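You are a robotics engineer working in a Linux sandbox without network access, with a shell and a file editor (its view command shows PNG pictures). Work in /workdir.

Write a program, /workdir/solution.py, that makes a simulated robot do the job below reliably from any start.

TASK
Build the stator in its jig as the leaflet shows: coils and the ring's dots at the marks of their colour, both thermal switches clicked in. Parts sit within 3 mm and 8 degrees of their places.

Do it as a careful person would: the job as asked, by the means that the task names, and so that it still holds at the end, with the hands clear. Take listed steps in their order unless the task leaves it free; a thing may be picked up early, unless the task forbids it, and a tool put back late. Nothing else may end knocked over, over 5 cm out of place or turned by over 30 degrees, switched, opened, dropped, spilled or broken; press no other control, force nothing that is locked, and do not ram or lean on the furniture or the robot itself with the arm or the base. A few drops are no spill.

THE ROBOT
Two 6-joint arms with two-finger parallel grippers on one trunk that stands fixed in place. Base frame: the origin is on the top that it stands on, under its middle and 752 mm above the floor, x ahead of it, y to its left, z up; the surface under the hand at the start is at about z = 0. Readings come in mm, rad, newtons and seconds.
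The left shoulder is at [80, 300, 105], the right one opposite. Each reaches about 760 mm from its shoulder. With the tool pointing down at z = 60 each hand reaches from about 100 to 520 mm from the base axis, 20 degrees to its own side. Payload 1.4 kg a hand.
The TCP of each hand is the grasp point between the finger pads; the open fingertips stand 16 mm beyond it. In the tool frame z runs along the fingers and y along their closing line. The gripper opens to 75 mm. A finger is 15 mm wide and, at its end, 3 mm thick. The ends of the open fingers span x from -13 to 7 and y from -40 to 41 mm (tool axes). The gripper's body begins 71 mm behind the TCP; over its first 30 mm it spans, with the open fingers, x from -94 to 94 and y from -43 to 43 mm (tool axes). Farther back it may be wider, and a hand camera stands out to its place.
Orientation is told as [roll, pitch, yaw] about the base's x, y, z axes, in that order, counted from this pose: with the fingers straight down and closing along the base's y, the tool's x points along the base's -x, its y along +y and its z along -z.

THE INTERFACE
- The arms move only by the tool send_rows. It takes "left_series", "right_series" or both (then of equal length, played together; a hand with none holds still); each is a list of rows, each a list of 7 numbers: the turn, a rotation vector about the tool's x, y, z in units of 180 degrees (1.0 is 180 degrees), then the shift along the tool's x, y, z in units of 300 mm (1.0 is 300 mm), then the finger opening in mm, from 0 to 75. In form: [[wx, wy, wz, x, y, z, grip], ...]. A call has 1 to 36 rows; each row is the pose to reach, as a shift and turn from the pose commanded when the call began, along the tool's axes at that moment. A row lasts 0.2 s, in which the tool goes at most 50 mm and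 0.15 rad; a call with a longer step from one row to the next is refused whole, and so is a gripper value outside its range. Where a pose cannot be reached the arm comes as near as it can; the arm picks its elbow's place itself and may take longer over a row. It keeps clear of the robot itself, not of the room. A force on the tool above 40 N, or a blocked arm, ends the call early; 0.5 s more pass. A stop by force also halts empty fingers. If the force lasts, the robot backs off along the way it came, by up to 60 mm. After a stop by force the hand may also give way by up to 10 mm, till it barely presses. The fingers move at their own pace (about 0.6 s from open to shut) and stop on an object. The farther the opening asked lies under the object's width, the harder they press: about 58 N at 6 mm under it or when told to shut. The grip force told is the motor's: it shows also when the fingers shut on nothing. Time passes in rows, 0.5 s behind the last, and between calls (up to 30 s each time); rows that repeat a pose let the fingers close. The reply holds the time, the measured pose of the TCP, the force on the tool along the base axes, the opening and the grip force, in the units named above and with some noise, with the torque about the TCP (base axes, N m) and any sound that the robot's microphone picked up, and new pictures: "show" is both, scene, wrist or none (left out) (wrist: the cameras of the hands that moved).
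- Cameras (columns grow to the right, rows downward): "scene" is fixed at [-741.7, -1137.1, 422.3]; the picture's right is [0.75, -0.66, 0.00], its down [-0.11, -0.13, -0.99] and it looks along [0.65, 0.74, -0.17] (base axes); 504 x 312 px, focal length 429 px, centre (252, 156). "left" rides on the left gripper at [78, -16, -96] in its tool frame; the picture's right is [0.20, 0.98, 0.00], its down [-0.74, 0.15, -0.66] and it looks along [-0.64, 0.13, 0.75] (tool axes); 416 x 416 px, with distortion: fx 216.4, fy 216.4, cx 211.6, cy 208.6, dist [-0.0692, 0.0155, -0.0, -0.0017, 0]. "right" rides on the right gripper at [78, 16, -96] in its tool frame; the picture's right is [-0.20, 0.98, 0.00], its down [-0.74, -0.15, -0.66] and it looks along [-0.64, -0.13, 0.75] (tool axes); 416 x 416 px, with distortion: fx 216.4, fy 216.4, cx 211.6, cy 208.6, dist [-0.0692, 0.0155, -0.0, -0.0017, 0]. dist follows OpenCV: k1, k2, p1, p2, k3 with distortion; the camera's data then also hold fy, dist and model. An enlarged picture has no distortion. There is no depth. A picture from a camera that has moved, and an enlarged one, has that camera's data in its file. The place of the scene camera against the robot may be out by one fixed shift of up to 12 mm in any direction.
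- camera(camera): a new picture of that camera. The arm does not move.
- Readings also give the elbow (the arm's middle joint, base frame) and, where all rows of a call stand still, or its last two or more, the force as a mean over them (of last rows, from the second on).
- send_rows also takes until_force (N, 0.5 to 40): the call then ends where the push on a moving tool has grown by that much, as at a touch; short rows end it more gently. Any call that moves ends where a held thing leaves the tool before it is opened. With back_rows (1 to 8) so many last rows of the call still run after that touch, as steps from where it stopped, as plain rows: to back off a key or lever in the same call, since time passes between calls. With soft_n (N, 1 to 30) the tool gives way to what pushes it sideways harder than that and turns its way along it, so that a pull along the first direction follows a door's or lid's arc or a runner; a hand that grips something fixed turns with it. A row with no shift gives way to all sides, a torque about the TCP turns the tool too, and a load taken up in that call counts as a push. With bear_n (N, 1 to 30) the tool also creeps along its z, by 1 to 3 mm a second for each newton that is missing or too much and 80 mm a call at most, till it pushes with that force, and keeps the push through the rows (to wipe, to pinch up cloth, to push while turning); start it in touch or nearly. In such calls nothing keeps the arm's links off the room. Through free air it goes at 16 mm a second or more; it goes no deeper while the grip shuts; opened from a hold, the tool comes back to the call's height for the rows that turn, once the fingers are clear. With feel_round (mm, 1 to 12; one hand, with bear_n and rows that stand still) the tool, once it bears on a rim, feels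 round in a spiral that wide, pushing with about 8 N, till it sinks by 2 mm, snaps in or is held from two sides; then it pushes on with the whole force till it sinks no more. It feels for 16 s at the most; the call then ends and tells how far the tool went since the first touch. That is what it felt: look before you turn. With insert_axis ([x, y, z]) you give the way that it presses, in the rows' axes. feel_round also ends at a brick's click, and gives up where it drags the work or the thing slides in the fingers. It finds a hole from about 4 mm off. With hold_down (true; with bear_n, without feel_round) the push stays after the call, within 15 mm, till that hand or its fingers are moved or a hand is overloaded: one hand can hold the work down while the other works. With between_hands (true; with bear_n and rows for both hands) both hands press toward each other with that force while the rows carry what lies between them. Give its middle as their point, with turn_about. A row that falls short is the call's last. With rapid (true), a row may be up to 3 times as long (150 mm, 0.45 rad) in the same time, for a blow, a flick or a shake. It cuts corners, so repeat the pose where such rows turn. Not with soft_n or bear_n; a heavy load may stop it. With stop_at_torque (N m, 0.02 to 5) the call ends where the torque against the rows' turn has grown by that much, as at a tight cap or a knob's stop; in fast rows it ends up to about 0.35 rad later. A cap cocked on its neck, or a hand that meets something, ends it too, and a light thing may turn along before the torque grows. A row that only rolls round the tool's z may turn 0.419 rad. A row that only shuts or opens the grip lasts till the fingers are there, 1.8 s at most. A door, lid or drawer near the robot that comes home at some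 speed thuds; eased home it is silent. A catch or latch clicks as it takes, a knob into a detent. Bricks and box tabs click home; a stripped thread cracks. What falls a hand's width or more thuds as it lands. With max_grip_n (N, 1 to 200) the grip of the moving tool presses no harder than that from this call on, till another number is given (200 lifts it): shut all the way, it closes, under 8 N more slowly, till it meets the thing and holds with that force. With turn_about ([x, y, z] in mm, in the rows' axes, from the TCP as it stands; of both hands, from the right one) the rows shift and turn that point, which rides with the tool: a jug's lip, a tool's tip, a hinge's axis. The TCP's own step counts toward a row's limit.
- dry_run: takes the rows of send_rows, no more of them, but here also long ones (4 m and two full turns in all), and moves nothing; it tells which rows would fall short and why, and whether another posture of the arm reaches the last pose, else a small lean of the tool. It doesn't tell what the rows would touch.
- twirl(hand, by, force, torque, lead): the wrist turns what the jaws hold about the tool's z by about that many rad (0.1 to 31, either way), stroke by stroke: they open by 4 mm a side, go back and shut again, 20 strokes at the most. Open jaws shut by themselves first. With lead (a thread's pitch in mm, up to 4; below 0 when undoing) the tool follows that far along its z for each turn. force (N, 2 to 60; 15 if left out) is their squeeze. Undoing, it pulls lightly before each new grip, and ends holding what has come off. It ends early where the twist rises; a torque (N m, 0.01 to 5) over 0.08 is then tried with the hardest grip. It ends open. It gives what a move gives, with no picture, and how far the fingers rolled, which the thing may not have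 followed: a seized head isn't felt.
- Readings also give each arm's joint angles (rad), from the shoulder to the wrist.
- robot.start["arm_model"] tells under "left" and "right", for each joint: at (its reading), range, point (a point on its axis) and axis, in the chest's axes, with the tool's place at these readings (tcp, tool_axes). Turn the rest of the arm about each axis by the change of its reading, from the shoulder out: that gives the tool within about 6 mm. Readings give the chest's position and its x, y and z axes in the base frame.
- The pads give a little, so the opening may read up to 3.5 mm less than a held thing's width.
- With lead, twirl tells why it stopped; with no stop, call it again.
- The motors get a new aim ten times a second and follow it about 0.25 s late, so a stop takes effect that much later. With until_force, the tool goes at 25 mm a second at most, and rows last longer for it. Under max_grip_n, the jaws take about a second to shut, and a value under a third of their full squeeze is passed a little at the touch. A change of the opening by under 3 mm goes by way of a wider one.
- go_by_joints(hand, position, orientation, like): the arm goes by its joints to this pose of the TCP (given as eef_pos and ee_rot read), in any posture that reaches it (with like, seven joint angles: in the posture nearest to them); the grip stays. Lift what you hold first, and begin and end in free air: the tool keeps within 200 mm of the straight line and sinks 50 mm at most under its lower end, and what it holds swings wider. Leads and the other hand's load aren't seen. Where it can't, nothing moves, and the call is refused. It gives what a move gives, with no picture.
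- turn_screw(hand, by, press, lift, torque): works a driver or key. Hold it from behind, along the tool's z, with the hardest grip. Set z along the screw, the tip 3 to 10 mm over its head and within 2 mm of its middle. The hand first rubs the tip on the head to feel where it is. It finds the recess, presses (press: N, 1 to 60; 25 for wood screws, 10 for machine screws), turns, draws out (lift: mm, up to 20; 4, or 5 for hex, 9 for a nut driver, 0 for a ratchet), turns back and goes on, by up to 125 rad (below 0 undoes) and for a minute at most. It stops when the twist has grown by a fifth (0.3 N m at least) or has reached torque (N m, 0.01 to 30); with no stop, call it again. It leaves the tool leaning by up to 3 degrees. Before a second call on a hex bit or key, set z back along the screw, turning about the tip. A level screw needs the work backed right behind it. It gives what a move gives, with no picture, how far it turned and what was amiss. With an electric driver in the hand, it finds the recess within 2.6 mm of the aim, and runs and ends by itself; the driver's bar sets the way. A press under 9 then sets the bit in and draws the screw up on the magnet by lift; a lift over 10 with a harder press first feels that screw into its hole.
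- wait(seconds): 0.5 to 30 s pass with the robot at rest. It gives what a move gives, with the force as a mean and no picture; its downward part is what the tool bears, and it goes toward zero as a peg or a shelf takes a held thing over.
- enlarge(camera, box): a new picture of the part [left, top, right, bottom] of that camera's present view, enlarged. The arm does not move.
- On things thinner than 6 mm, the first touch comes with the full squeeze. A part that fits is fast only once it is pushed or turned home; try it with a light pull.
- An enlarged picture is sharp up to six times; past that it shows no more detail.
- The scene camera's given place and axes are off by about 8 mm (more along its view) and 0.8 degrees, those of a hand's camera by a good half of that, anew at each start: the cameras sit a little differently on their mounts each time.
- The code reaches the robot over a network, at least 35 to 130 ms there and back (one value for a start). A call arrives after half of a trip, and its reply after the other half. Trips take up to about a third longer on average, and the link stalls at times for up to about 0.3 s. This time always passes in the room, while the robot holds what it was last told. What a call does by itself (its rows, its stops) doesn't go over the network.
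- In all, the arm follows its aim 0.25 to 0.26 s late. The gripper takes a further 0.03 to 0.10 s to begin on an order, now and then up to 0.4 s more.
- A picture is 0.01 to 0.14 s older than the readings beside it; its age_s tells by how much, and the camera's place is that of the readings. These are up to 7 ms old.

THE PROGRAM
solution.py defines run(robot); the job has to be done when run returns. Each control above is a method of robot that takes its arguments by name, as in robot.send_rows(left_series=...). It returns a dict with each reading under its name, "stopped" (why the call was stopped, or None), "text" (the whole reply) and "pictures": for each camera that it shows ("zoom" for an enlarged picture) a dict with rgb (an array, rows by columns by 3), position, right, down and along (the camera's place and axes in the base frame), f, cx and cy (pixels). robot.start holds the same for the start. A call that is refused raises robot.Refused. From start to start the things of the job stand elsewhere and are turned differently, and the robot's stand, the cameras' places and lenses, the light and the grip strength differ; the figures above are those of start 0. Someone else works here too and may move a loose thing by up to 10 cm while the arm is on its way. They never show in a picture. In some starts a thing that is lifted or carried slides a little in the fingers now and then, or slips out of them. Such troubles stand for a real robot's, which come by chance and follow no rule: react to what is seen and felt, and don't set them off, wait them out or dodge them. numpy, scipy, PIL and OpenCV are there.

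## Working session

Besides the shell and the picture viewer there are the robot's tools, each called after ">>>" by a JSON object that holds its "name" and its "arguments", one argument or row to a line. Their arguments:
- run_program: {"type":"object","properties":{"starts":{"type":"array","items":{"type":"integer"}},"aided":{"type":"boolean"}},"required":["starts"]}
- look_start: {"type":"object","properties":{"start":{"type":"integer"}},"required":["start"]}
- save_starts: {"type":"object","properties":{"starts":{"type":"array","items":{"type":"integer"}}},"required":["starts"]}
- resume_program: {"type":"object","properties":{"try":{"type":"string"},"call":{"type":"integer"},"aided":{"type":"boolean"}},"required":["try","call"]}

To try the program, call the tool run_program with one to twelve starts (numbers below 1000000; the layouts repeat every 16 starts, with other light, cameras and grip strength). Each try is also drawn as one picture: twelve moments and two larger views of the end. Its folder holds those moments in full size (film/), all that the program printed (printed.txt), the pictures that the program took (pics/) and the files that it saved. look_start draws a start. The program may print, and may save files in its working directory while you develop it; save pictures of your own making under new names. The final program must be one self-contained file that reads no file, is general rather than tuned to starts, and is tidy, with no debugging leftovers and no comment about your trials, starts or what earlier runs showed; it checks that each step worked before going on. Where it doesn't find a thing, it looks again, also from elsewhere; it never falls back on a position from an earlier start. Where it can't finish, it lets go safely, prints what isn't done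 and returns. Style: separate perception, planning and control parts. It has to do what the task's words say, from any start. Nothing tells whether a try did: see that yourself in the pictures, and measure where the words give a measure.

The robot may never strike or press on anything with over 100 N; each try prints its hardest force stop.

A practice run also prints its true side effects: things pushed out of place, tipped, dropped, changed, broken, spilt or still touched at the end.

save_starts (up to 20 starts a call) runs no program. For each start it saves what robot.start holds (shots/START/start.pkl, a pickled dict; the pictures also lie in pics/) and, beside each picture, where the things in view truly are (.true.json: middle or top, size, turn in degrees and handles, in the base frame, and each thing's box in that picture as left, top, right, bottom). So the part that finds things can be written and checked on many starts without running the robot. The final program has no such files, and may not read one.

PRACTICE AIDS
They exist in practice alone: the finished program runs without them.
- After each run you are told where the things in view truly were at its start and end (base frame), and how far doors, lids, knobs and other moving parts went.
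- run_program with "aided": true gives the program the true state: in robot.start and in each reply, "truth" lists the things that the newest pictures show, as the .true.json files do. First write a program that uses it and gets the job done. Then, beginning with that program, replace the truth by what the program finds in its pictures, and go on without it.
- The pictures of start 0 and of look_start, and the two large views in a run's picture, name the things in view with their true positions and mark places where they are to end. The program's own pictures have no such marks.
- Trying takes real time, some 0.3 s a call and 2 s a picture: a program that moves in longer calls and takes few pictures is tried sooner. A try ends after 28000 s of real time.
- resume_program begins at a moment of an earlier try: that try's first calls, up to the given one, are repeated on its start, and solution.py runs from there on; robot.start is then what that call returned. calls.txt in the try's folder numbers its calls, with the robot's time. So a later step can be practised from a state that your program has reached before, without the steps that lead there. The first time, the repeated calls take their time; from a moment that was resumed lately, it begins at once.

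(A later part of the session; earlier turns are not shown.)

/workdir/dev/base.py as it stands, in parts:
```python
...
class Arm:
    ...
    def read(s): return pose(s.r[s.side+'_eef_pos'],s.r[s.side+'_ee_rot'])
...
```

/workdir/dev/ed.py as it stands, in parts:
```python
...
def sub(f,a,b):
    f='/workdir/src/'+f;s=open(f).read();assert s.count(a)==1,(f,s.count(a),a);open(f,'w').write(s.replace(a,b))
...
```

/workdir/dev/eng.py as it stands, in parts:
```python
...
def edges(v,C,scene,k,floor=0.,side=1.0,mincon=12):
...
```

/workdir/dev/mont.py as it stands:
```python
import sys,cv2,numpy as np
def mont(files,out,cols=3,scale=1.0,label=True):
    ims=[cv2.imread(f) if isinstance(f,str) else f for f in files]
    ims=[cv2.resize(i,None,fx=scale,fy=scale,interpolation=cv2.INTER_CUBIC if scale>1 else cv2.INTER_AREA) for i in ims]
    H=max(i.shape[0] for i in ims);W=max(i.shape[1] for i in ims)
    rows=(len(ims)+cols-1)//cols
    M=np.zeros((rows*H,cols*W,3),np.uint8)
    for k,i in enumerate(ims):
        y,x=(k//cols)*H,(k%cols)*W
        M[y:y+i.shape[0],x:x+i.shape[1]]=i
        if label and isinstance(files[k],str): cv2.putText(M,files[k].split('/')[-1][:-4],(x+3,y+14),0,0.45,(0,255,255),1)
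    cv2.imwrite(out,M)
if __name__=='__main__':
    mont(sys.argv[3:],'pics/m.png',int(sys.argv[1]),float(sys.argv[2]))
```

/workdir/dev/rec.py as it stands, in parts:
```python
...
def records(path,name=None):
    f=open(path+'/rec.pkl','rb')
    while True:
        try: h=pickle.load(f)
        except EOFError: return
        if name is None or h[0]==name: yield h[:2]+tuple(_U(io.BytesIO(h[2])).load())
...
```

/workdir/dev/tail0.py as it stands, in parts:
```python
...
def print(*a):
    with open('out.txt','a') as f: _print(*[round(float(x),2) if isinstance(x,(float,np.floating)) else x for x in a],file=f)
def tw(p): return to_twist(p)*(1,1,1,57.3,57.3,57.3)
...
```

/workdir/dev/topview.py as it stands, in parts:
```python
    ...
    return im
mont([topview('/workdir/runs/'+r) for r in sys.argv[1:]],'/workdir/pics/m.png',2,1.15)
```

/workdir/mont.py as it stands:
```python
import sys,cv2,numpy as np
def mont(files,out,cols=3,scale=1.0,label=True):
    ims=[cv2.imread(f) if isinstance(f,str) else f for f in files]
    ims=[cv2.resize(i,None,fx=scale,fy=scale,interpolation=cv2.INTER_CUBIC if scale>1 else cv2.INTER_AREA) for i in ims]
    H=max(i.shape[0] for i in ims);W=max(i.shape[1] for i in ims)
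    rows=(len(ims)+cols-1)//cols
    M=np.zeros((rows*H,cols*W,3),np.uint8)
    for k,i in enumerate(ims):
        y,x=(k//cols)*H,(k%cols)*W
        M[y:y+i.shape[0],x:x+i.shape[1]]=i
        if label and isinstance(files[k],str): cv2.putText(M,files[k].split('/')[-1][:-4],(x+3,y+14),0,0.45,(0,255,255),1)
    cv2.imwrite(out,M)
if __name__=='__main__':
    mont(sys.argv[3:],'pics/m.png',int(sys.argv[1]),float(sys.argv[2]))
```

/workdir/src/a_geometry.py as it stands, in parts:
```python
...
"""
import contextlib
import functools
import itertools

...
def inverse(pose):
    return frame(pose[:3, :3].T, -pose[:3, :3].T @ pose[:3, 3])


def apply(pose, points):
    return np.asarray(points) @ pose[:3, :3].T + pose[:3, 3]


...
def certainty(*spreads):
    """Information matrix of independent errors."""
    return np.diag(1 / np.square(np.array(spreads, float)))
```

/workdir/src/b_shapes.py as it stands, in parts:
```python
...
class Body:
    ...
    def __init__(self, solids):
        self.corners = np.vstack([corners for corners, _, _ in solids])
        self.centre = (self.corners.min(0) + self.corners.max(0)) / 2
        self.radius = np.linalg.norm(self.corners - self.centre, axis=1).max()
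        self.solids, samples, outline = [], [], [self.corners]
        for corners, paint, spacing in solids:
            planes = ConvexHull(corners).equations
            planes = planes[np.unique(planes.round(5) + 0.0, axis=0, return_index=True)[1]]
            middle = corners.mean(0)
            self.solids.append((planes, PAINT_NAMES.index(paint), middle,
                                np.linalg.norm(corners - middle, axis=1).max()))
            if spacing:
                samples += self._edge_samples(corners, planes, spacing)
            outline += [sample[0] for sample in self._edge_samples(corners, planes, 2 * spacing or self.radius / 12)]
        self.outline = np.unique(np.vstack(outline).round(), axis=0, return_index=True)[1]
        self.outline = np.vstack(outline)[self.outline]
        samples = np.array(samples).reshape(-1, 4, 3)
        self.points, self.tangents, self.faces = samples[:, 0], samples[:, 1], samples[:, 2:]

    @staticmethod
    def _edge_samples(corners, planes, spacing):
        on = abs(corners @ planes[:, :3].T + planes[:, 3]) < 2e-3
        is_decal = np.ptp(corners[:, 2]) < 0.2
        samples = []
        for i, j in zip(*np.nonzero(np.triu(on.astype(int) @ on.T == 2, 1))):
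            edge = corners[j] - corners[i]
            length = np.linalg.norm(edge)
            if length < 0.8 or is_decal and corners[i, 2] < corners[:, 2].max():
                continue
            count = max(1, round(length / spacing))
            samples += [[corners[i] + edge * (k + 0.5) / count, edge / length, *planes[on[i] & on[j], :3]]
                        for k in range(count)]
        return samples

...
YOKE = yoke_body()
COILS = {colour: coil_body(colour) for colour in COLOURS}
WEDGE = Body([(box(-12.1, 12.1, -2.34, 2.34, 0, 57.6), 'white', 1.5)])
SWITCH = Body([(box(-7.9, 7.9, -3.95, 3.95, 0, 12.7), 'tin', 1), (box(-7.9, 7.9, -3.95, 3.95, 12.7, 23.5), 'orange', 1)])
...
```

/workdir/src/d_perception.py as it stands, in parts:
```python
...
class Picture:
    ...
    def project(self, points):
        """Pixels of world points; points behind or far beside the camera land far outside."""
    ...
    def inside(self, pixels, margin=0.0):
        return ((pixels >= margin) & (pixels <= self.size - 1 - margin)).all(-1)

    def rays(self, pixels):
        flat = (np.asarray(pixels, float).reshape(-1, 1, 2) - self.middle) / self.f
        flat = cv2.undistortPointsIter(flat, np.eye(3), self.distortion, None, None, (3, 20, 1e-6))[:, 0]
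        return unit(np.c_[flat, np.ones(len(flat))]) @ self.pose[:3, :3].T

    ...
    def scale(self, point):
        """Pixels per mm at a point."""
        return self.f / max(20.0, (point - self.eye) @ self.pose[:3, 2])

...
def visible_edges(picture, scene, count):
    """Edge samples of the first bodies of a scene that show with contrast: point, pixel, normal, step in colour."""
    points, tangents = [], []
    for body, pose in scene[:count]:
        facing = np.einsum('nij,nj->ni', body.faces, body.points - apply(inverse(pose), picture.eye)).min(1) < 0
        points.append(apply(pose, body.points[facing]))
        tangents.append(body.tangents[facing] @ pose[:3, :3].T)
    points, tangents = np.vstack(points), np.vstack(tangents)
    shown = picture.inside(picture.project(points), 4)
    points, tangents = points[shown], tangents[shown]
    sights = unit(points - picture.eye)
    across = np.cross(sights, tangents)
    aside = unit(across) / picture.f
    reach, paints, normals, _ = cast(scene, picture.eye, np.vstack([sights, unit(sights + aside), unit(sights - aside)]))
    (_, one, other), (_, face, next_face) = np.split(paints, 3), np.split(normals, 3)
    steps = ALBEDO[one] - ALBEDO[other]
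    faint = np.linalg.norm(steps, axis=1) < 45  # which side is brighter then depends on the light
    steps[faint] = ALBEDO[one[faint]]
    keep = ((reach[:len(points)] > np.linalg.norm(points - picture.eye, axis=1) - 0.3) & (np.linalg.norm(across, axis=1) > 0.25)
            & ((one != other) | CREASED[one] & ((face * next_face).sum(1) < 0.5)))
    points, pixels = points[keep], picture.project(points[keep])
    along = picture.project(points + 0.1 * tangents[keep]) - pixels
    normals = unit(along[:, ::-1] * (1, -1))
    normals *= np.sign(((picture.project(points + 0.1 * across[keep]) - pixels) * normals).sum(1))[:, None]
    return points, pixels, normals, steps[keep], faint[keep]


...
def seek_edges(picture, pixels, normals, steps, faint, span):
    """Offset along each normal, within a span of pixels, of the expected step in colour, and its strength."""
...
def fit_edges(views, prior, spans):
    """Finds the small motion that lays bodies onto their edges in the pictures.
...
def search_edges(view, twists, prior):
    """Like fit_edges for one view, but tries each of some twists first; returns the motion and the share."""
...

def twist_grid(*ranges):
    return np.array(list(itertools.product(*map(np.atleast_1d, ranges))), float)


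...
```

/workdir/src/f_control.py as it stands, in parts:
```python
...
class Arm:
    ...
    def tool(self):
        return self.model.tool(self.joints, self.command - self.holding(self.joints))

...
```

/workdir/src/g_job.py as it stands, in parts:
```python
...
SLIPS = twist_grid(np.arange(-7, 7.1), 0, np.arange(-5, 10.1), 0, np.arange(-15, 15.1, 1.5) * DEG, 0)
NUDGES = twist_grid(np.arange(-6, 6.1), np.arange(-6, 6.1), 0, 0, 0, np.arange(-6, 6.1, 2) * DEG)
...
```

```bash
cd /workdir && cat > dev/holds.py <<'E'
exec(open('/workdir/dev/sl.py').read())
def kind_of(b): return 'yoke' if b is YOKE else 'wedge' if b is WEDGE else 'switch' if b is SWITCH else 'coil' if b in COILS.values() else 'ring'
def hold_groups(run):
    G=[];cur=None
    for name,n,a,k,r in records(run,'search_edges'):
        if len(a[1])==len(NUDGES): cur=None;last=(n,a,r)
        elif len(a[1])==len(SLIPS):
            if cur is None: cur=[];G.append((last,cur))
            cur.append((n,a,r))
    return G
def residuals(view,local):
    p,origin,movers,others=view;body=movers[0][0]
    P,u,nn,s,f=visible_edges(p,[(body,p.tool@local)]+p.hand,1);sc=p.scale(P.mean(0))
    return P,u,nn,s,f,sc
if __name__=='__main__':
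  for run in sys.argv[1:]:
    for last,H in hold_groups('/workdir/runs/'+run):
        n0,a0,r0=H[0];v0=a0[0];local=inverse(v0[0].tool)@v0[1]@r0[0]@v0[2][0][1]
        P,u,nn,s,f,sc=residuals(v0,local);o0,g0=seek_edges(v0[0],u,nn,s,f,1.5*sc);out=[]
        Pl=apply(inverse(v0[0].tool),P)
        for n,a,r in H[1:]:
            p=a[0][0];u1=p.project(apply(p.tool,Pl));sc1=p.scale(apply(p.tool,Pl).mean(0));o1,g1=seek_edges(p,u1,nn,s,f,1.5*sc1);ok=(g0>6)&(g1>6)
            d=abs(o1/sc1-o0/sc)[ok]
            out.append('%d q50 %.2f q75 %.2f n%.2f | %.2f %s'%(n,np.median(d),np.percentile(d,75),ok.sum()/(g0>6).sum(),r[1],tw(r[0])[[0,2,4]].round(1)))
        print(run[4:],kind_of(v0[2][0][0]),n0,'%.2f'%r0[1],tw(r0[0])[[0,2,4]].round(1),' ; '.join(out))
E
python3 dev/holds.py 037_start3 037_start9 039_start4 037_start1 037_start2 | cut -c1-190
```

```text
start3 yoke 112 0.94 [-0.   0.2  0.1] 115 q50 0.05 q75 0.11 n0.86 | 0.93 [ 0.  0. -0.]
start3 coil 141 0.85 [ 0.4 -0.5 -0.6] 145 q50 0.05 q75 0.44 n0.79 | 0.64 [-0.1  0.1  0.2]
start3 coil 171 0.82 [-0.3 -0.3 -0.7] 174 q50 0.02 q75 0.04 n1.00 | 0.84 [-0.1  0.4  0.2]
start3 coil 195 0.81 [ 1.   0.1 -2.9] 199 q50 0.03 q75 0.09 n0.98 | 0.80 [-1.2 -0.4  2. ]
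start3 coil 220 0.69 [-0.3 -0.4  0.6] 224 q50 0.05 q75 0.55 n0.81 | 0.61 [ 2.3  1.4 -4.5] ; 243 q50 0.12 q75 0.45 n0.83 | 0.62 [-1.2  1.3  1.8] ; 262 q50 0.14 q75 0.26 n0.82 | 0.59 [ 0.6 -0.
start3 coil 304 0.80 [ 0.5 -0.9 -1.2] 307 q50 0.04 q75 0.13 n0.86 | 0.72 [-0.3  0.5  0.7]
start3 coil 335 0.71 [-2.6  3.1  1.7] 339 q50 0.04 q75 0.08 n0.98 | 0.77 [-0.2  0.2 -0.1]
start3 coil 354 0.88 [-0.2 -0.3 -0. ] 357 q50 0.02 q75 0.06 n0.92 | 0.81 [-0.2  0.   0.4]
start3 wedge 379 0.97 [ 0.1 -0.5 -0.9] 383 q50 0.11 q75 0.15 n0.99 | 0.92 [ 0.6 -1.3 -0.3]
start3 wedge 408 0.97 [-0.2 -0.3 -0.9] 411 q50 0.11 q75 0.15 n1.00 | 0.96 [-1.4  2.7  0.6]
start3 wedge 434 0.98 [-0.8  0.9 -0.7] 437 q50 0.11 q75 0.15 n0.91 | 0.87 [-0.4  1.2  1.2]
start3 wedge 462 0.97 [ 0.  -0.7 -1. ] 465 q50 0.12 q75 0.19 n1.00 | 0.95 [-0.   0.5 -0.2]
start3 wedge 488 0.98 [-1.6 -4.2  2.5] 491 q50 0.18 q75 0.24 n0.99 | 0.87 [-2.8 -2.4  5. ] ; 510 q50 0.26 q75 0.30 n0.99 | 0.86 [-1.1  0.2  2.1] ; 531 q50 0.26 q75 0.42 n0.99 | 0.85 [ 4.3 -1
start3 wedge 554 0.98 [ 1.2 -0.  -1.8] 557 q50 0.17 q75 0.22 n0.98 | 0.99 [ 0.4 -0.5 -0.3]
start3 ring 581 0.79 [ 0.5 -0.2  0.1] 584 q50 0.02 q75 0.05 n0.93 | 0.80 [ 0.3 -0.4  0.2]
start3 switch 604 0.68 [ 1.5 -2.3 -3.4] 607 q50 0.16 q75 0.64 n0.85 | 0.76 [ 0.7 -0.1  5. ]
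start3 switch 666 0.70 [ 1.9 -3.4  2.1] 670 q50 0.17 q75 0.48 n0.75 | 0.74 [ 1.8 -2.4 -3.2]
start9 yoke 103 0.95 [0.3 0.2 0. ] 106 q50 0.04 q75 0.07 n0.83 | 0.93 [ 0.  -0.1  0. ]
start9 coil 130 0.78 [ 0.4 -0.   0.4] 133 q50 0.05 q75 0.28 n0.81 | 0.65 [ 0.  -0.2  0.3]
start9 coil 159 0.69 [-1.6 -0.6 -1.1] 163 q50 0.14 q75 0.55 n0.91 | 0.71 [-0.9  1.   1.4]
start9 coil 185 0.75 [-1.1  0.8  2.8] 188 q50 0.03 q75 0.09 n0.93 | 0.73 [ 0.7 -0.9 -2.2]
start9 coil 209 0.69 [ 0.8 -0.8 -1. ] 213 q50 0.13 q75 0.54 n0.91 | 0.78 [-0.2  0.4  0.5]
start9 coil 236 0.86 [ 0.9 -0.1 -0.3] 240 q50 0.02 q75 0.05 n0.96 | 0.81 [-0.   0.1 -0.1]
start9 coil 267 0.80 [-0.8 -0.   0.1] 271 q50 0.05 q75 0.15 n0.97 | 0.82 [ 0.4 -0.6 -0.7]
start9 wedge 296 1.00 [-0.2  0.3 -0.5] 299 q50 0.10 q75 0.37 n0.99 | 0.88 [ 0.2 -0.5 -0. ]
start9 wedge 322 0.99 [-0.1 -0.  -0.4] 326 q50 0.09 q75 0.13 n0.99 | 0.92 [ 0.4 -0.3 -0.4]
start9 wedge 349 0.98 [-0.2 -0.8 -0.6] 352 q50 0.12 q75 0.17 n1.00 | 0.97 [-0.9  1.7  0.4]
start9 wedge 375 0.97 [-0.5  0.4 -0.2] 378 q50 0.10 q75 0.17 n1.00 | 0.91 [-0.8  1.8  0.4]
start9 wedge 403 0.98 [-0.4 -1.6 -0.8] 406 q50 0.03 q75 0.05 n1.00 | 0.98 [-3.5 -4.8  6.6]
start4 yoke 123 0.98 [-0.2  0.1  0. ] 127 q50 0.07 q75 0.15 n0.87 | 0.92 [0. 0. 0.] ; 156 q50 0.09 q75 0.17 n0.90 | 0.89 [-0.1 -0.  -0.1] ; 188 q50 0.17 q75 0.26 n0.88 | 0.88 [-0.1  0.2 -0. 
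start4 coil 249 0.72 [ 0.6 -0.9 -0.3] 252 q50 0.05 q75 0.43 n0.78 | 0.68 [ 0.1 -0.1  0.1]
start4 coil 278 0.73 [-1.9  0.7  1.6] 281 q50 0.04 q75 0.31 n0.80 | 0.70 [ 0.2 -0.4  0. ]
start4 coil 308 0.86 [ 0.3  0.2 -0. ] 312 q50 0.03 q75 0.07 n0.92 | 0.73 [-0.1 -0.   0.2]
start4 coil 336 0.80 [ 0.6 -0.9 -0.9] 340 q50 0.05 q75 0.11 n0.97 | 0.85 [-0.4  0.8  0.9]
start4 coil 363 0.69 [ 0.2 -0.1  0.9] 367 q50 0.04 q75 0.07 n0.99 | 0.67 [ 0.6 -0.9 -0.3]
start4 coil 383 0.88 [-0.7 -0.1 -0.7] 387 q50 0.03 q75 0.08 n0.94 | 0.87 [-0.2  0.1  0.3]
start4 coil 416 0.81 [ 2.8 -1.1 -0.8] 420 q50 0.03 q75 0.06 n0.99 | 0.77 [ 0.3 -0.3 -0.8]
start4 coil 435 0.83 [ 0.9 -0.3 -0.7] 438 q50 0.02 q75 0.03 n0.94 | 0.79 [ 0.1 -0.1 -0.1]
start4 wedge 460 0.93 [ 0.5 -0.  -0.2] 463 q50 0.02 q75 0.04 n1.00 | 0.97 [-0.3  0.6  0.1]
start4 wedge 487 0.92 [ 0.9 -0.3 -0.4] 490 q50 0.06 q75 0.21 n1.00 | 0.96 [-1.5  2.7  0.9]
start4 wedge 514 0.91 [ 0.6 -2.8 -0.9] 517 q50 0.12 q75 0.18 n0.99 | 0.96 [-1.1  2.2  0.6]
start4 wedge 547 0.98 [ 1.6 -2.5 -1.8] 550 q50 0.12 q75 0.16 n0.98 | 0.88 [-0.5  0.3  0.7]
start4 wedge 573 0.98 [ 0.4 -2.9 -0.7] 576 q50 0.06 q75 0.09 n0.99 | 1.00 [-2.9 -5.4  7.1] ; 591 q50 0.07 q75 0.11 n0.99 | 0.99 [ 1.3  3.6 -4.5]
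start4 wedge 614 0.98 [ 2.1 -2.9 -0.9] 617 q50 0.12 q75 0.29 n1.00 | 0.92 [-0.6  2.2 -0. ] ; 629 q50 0.15 q75 0.30 n1.00 | 0.87 [ 1.6 -3.7 -0.7]
start4 ring 653 0.84 [0.1 0.2 0.1] 656 q50 0.02 q75 0.06 n0.90 | 0.81 [ 0.1 -0.1  0.1]
start4 switch 676 0.74 [-0.4  1.1  3.1] 679 q50 0.26 q75 0.61 n0.85 | 0.69 [ 3.  -4.2 -5.5]
start4 switch 703 0.81 [ 2.3 -2.5 -5.3] 706 q50 0.09 q75 0.25 n0.98 | 0.69 [ 0.2 -0.6  1.3]
start1 yoke 111 0.96 [ 0.2 -0.1 -0.3] 114 q50 0.06 q75 0.12 n0.79 | 0.95 [ 0.1 -0.3  0.1]
start1 coil 137 0.79 [-0.6 -0.5 -0. ] 140 q50 0.04 q75 0.14 n0.77 | 0.70 [-0.  -0.3  0.3]
start1 coil 167 0.72 [ 0.7 -1.3 -1.5] 171 q50 0.07 q75 0.46 n0.80 | 0.69 [-0.1 -0.2  0.8]
start1 coil 210 0.79 [ 1.2 -1.6 -1.2] 214 q50 0.03 q75 0.08 n1.00 | 0.86 [-0.6  1.   1.1]
start1 coil 236 0.79 [ 0.8 -1.7 -0.6] 240 q50 0.04 q75 0.09 n0.82 | 0.63 [ 0.1 -0.1  0.1]
start1 coil 267 0.83 [ 0.4 -1.8 -2.1] 271 q50 0.03 q75 0.07 n0.91 | 0.77 [-0.3  0.3  0.4]
start1 coil 297 0.77 [-1.5  1.8 -0.1] 301 q50 0.03 q75 0.06 n0.86 | 0.78 [ 0.4 -0.5 -0.2]
start1 coil 317 0.87 [ 1.4 -1.2 -0.9] 320 q50 0.05 q75 0.10 n0.95 | 0.87 [-0.5  0.7  0.4]
start1 wedge 341 0.98 [ 1.  -3.  -1.5] 344 q50 0.14 q75 0.40 n0.99 | 0.97 [-2.2  3.8  0.9]
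start1 wedge 368 0.98 [-0.2 -0.4 -0.9] 
start1 wedge 385 0.97 [ 0.4 -0.7 -1.1] 389 q50 0.04 q75 0.07 n0.99 | 0.93 [-0.4  1.5 -0. ]
start1 wedge 412 0.97 [-0.5 -0.1 -0.9] 415 q50 0.10 q75 0.15 n1.00 | 0.96 [-0.1  0.1 -0. ]
start1 wedge 438 0.98 [ 0.2 -0.5 -0.9] 441 q50 0.08 q75 0.13 n1.00 | 0.97 [ 0.1 -0.3 -0. ]
start1 wedge 464 0.98 [ 0.2 -0.7 -1. ] 467 q50 0.23 q75 0.31 n1.00 | 0.97 [ 0.3 -0.4 -0.2]
start1 wedge 495 0.92 [-2.2  1.7  0.8] 499 q50 0.04 q75 0.15 n0.99 | 0.91 [ 1.  -0.8 -0.2]
start2 yoke 104 0.97 [-0.3  0.3 -0.1] 107 q50 0.13 q75 0.23 n0.85 | 0.90 [ 0.1 -0.   0. ]
start2 coil 130 0.81 [ 0.6 -1.  -1.1] 134 q50 0.05 q75 0.08 n0.95 | 0.74 [-0.2  0.3  0.4]
start2 coil 158 0.79 [-0.3 -0.1 -0.3] 161 q50 0.04 q75 0.32 n0.95 | 0.73 [ 0.1 -0.2  0.1]
start2 coil 187 0.83 [ 1.2 -1.2 -1.4] 190 q50 0.03 q75 0.06 n0.90 | 0.68 [-0.1 -0.   0.4]
start2 coil 214 0.70 [-1.8  1.1 -0.3] 218 q50 0.23 q75 0.89 n0.87 | 0.57 [-0.4  6.   0.4]
start2 coil 246 0.76 [-0.3 -0.1  0. ] 250 q50 0.49 q75 0.96 n0.85 | 0.73 [ 0.1  1.8 -1.6]
start2 coil 276 0.84 [ 0.4 -0.2 -0.3] 279 q50 0.04 q75 0.09 n0.88 | 0.76 [ 0.2 -0.2 -0.2]
start2 wedge 301 0.97 [ 0.7 -1.3 -1. ] 304 q50 0.11 q75 0.17 n0.99 | 0.97 [-1.6  3.7  0.4]
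start2 wedge 327 0.97 [ 0.1 -0.5 -0.9] 331 q50 0.05 q75 0.07 n1.00 | 0.93 [ 0.5 -0.5 -0.4]
start2 wedge 356 0.99 [ 0.1 -0.7 -0.9] 359 q50 0.05 q75 0.08 n0.98 | 0.92 [-0.2  0.4  0.1]
start2 wedge 384 0.98 [ 0.9 -2.9 -0.6] 387 q50 0.09 q75 0.12 n1.00 | 0.90 [ 1.3 -2.1 -0.7]
start2 wedge 410 0.97 [ 0.5 -0.5 -0.6] 413 q50 0.02 q75 0.05 n1.00 | 0.95 [ 0.  -0.1 -0. ]
start2 wedge 436 0.93 [-0.9 -0.6  0.3] 439 q50 0.10 q75 0.16 n1.00 | 0.98 [ 1.8 -2.7 -0.9]
start2 ring 466 0.86 [-0.2 -0.1  0.1] 469 q50 0.02 q75 0.05 n0.93 | 0.82 [ 0.  -0.1  0. ]
start2 switch 494 0.78 [ 1.  -0.3  5.9] 497 q50 0.02 q75 0.06 n0.93 | 0.67 [ 0.3 -0.5  0. ]
start2 switch 517 0.82 [ 0.9 -1.5 -5.1] 521 q50 0.08 q75 0.14 n1.00 | 0.80 [ 0.2 -0.3 -0.1]
```

```bash
cd /workdir && cat > dev/do.py <<'E'
exec(open('/workdir/dev/ed.py').read())
sub('a_geometry.py',"import contextlib\n","import contextlib\nimport copy\n")
sub('b_shapes.py',"""        self.points, self.tangents, self.faces = samples[:, 0], samples[:, 1], samples[:, 2:]
""","""        self.points, self.tangents, self.faces = samples[:, 0], samples[:, 1], samples[:, 2:]
        self.shown_at = self.points  # where the samples show in pictures
""")
sub('d_perception.py',"""    points, tangents = [], []
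    for body, pose in scene[:count]:
        facing = np.einsum('nij,nj->ni', body.faces, body.points - apply(inverse(pose), picture.eye)).min(1) < 0
        points.append(apply(pose, body.points[facing]))
        tangents.append(body.tangents[facing] @ pose[:3, :3].T)
    points, tangents = np.vstack(points), np.vstack(tangents)
    shown = picture.inside(picture.project(points), 4)
    points, tangents = points[shown], tangents[shown]
""","""    samples = []
    for body, pose in scene[:count]:
        facing = np.einsum('nij,nj->ni', body.faces, body.points - apply(inverse(pose), picture.eye)).min(1) < 0
        samples.append(np.stack([apply(pose, body.points), apply(pose, body.shown_at), body.tangents @ pose[:3, :3].T])[:, facing])
    samples = np.concatenate(samples, axis=1)
    points, shown_at, tangents = samples[:, picture.inside(picture.project(samples[0]), 4)]
""")
sub('d_perception.py',"points, pixels = points[keep], picture.project(points[keep])","points, pixels = shown_at[keep], picture.project(shown_at[keep])")
sub('d_perception.py',"""def twist_grid(""","""def traced(picture, body, pose, others):
    \"\"\"A copy of a body with only those edge samples that a picture shows clearly, each just where it shows.\"\"\"
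    points, pixels, *edges = visible_edges(picture, [(body, pose)] + others, 1)
    if len(points) < 8:
        return body
    offsets, strengths = seek_edges(picture, pixels, *edges, 0.8 * picture.scale(points.mean(0)))
    shown_at = picture.eye + picture.rays(pixels + offsets[:, None] * edges[0]) * np.linalg.norm(points - picture.eye, axis=1)[:, None]
    chosen = np.linalg.norm(apply(pose, body.points) - points[strengths > 6, None], axis=2).argmin(1)
    trace = copy.copy(body)
    trace.points, trace.tangents, trace.faces = body.points[chosen], body.tangents[chosen], body.faces[chosen]
    trace.shown_at = apply(inverse(pose), shown_at[strengths > 6])
    return trace


def twist_grid(""")
E
python3 dev/do.py; cat > dev/holds2.py <<'E'
exec(open('/workdir/dev/holds.py').read().replace("__name__=='__main__'","False"))
ims=[]
for run in sys.argv[1:]:
    for last,H in hold_groups('/workdir/runs/'+run):
        n0,a0,r0=H[0];p0,o0,m0,ot0=a0[0];body=m0[0][0];local=r0[0]@m0[0][1]
        tb=traced(p0,body,o0@local,ot0)
        for n,a,r in H[1:2]:
            p,o,m,ot=a[0];view=p,o,[(tb,local)],ot
            m1,_,s1=fit_edges([view],certainty(.05,.15,.05,.003,.001,.003),(0.8,0.6))
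            m2,s2=search_edges(view,SLIPS,certainty(1.5,.4,1,.008,.03,.008))
            if s1<0.85: print(run[4:],kind_of(body),n,len(tb.points),'still %.2f'%s1,'free %.2f'%s2,tw(m2)[[0,2,4]].round(1),'old %.2f'%r[1],tw(r[0])[[0,2,4]].round(1))
            else: print('.',end='')
            if s1<0.7: ims+=[ov(p0,[(tb,o0@local)]+ot0,1,run[4:]+' %d'%n0),ov(p,[(tb,o@local)]+ot,1,'%d %.2f'%(n,s1))]
mont(ims[:16],'/workdir/pics/m.png',4,0.9)
E
python3 dev/holds2.py 037_start3 037_start9 039_start4 037_start1 037_start2 039_start13 039_start10| cut -c1-190
```

```text
.start3 coil 145 250 still 0.70 free 0.71 [-0.2  0.3  0.2] old 0.64 [-0.1  0.1  0.2]
..start3 coil 224 201 still 0.61 free 0.62 [ 0.  -0.   0.1] old 0.61 [ 2.3  1.4 -4.5]
start3 coil 307 249 still 0.84 free 0.84 [0.  0.  0.1] old 0.72 [-0.3  0.5  0.7]
.........start3 switch 607 98 still 0.75 free 0.76 [ 0.6 -0.9  0.1] old 0.76 [ 0.7 -0.1  5. ]
start3 switch 670 85 still 0.80 free 0.77 [ 1.  -1.7 -0.5] old 0.74 [ 1.8 -2.4 -3.2]
.start9 coil 133 252 still 0.83 free 0.84 [ 0.1 -0.1 -0. ] old 0.65 [ 0.  -0.2  0.3]
start9 coil 163 241 still 0.75 free 0.75 [-0.  0.  0.] old 0.71 [-0.9  1.   1.4]
.start9 coil 213 255 still 0.76 free 0.86 [-0.2  0.2 -0.1] old 0.78 [-0.2  0.4  0.5]
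........start4 coil 252 225 still 0.78 free 0.78 [-0.   0.1  0.2] old 0.68 [ 0.1 -0.1  0.1]
start4 coil 281 223 still 0.77 free 0.80 [-0.1  0.2  0.1] old 0.70 [ 0.2 -0.4  0. ]
start4 coil 312 282 still 0.80 free 0.80 [-0. -0.  0.] old 0.73 [-0.1 -0.   0.2]
............start4 switch 679 86 still 0.71 free 0.70 [ 0.6 -0.7  0.7] old 0.69 [ 3.  -4.2 -5.5]
start4 switch 706 101 still 0.72 free 0.73 [ 1.2 -2.2  0.3] old 0.69 [ 0.2 -0.6  1.3]
..start1 coil 171 243 still 0.75 free 0.77 [0.  0.  0.1] old 0.69 [-0.1 -0.2  0.8]
.start1 coil 240 245 still 0.80 free 0.83 [ 0.   0.  -0.1] old 0.63 [ 0.1 -0.1  0.1]
........start1 wedge 499 83 still 0.85 free 0.89 [ 1.1 -1.1 -0.1] old 0.91 [ 1.  -0.8 -0.2]
...start2 coil 190 263 still 0.80 free 0.80 [-0.1  0.1 -0.1] old 0.68 [-0.1 -0.   0.4]
start2 coil 218 210 still 0.44 free 0.59 [-0.4  5.5  0.7] old 0.57 [-0.4  6.   0.4]
start2 coil 250 231 still 0.50 free 0.81 [ 0.3  1.6 -2. ] old 0.73 [ 0.1  1.8 -1.6]
........start2 switch 497 93 still 0.79 free 0.78 [-0.1  0.1  0.2] old 0.67 [ 0.3 -0.5  0. ]
..start13 coil 148 154 still 0.68 free 0.78 [ 0.5  0.5 -1.9] old 0.81 [ 3.7 -1.2 -8.3]
start13 coil 167 249 still 0.81 free 0.82 [-0.1  0.1 -0.1] old 0.73 [-0.8  0.9  0.5]
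............start13 switch 543 93 still 0.78 free 0.79 [ 0.4 -0.6  0.3] old 0.65 [ 0.2 -0.2  0.7]
start13 switch 591 26 still 0.84 free 0.90 [-0.8 -0.1 -7.9] old 0.70 [ 0.4 -0.2 14.9]
start13 switch 610 101 still 0.81 free 0.82 [ 0.7 -1.1  0. ] old 0.79 [ 0.7 -1.1  0.1]
..start10 coil 168 239 still 0.67 free 0.67 [-0.3  0.5  0.1] old 0.70 [ 0.2  0.3 -0.7]
.start10 coil 226 226 still 0.77 free 0.83 [ 0.1 -0.1  0.2] old 0.66 [ 0.3 -0.2  0.2]
start10 coil 255 267 still 0.43 free 0.80 [0.  4.8 1.2] old 0.74 [-0.5  5.5  1.7]
```

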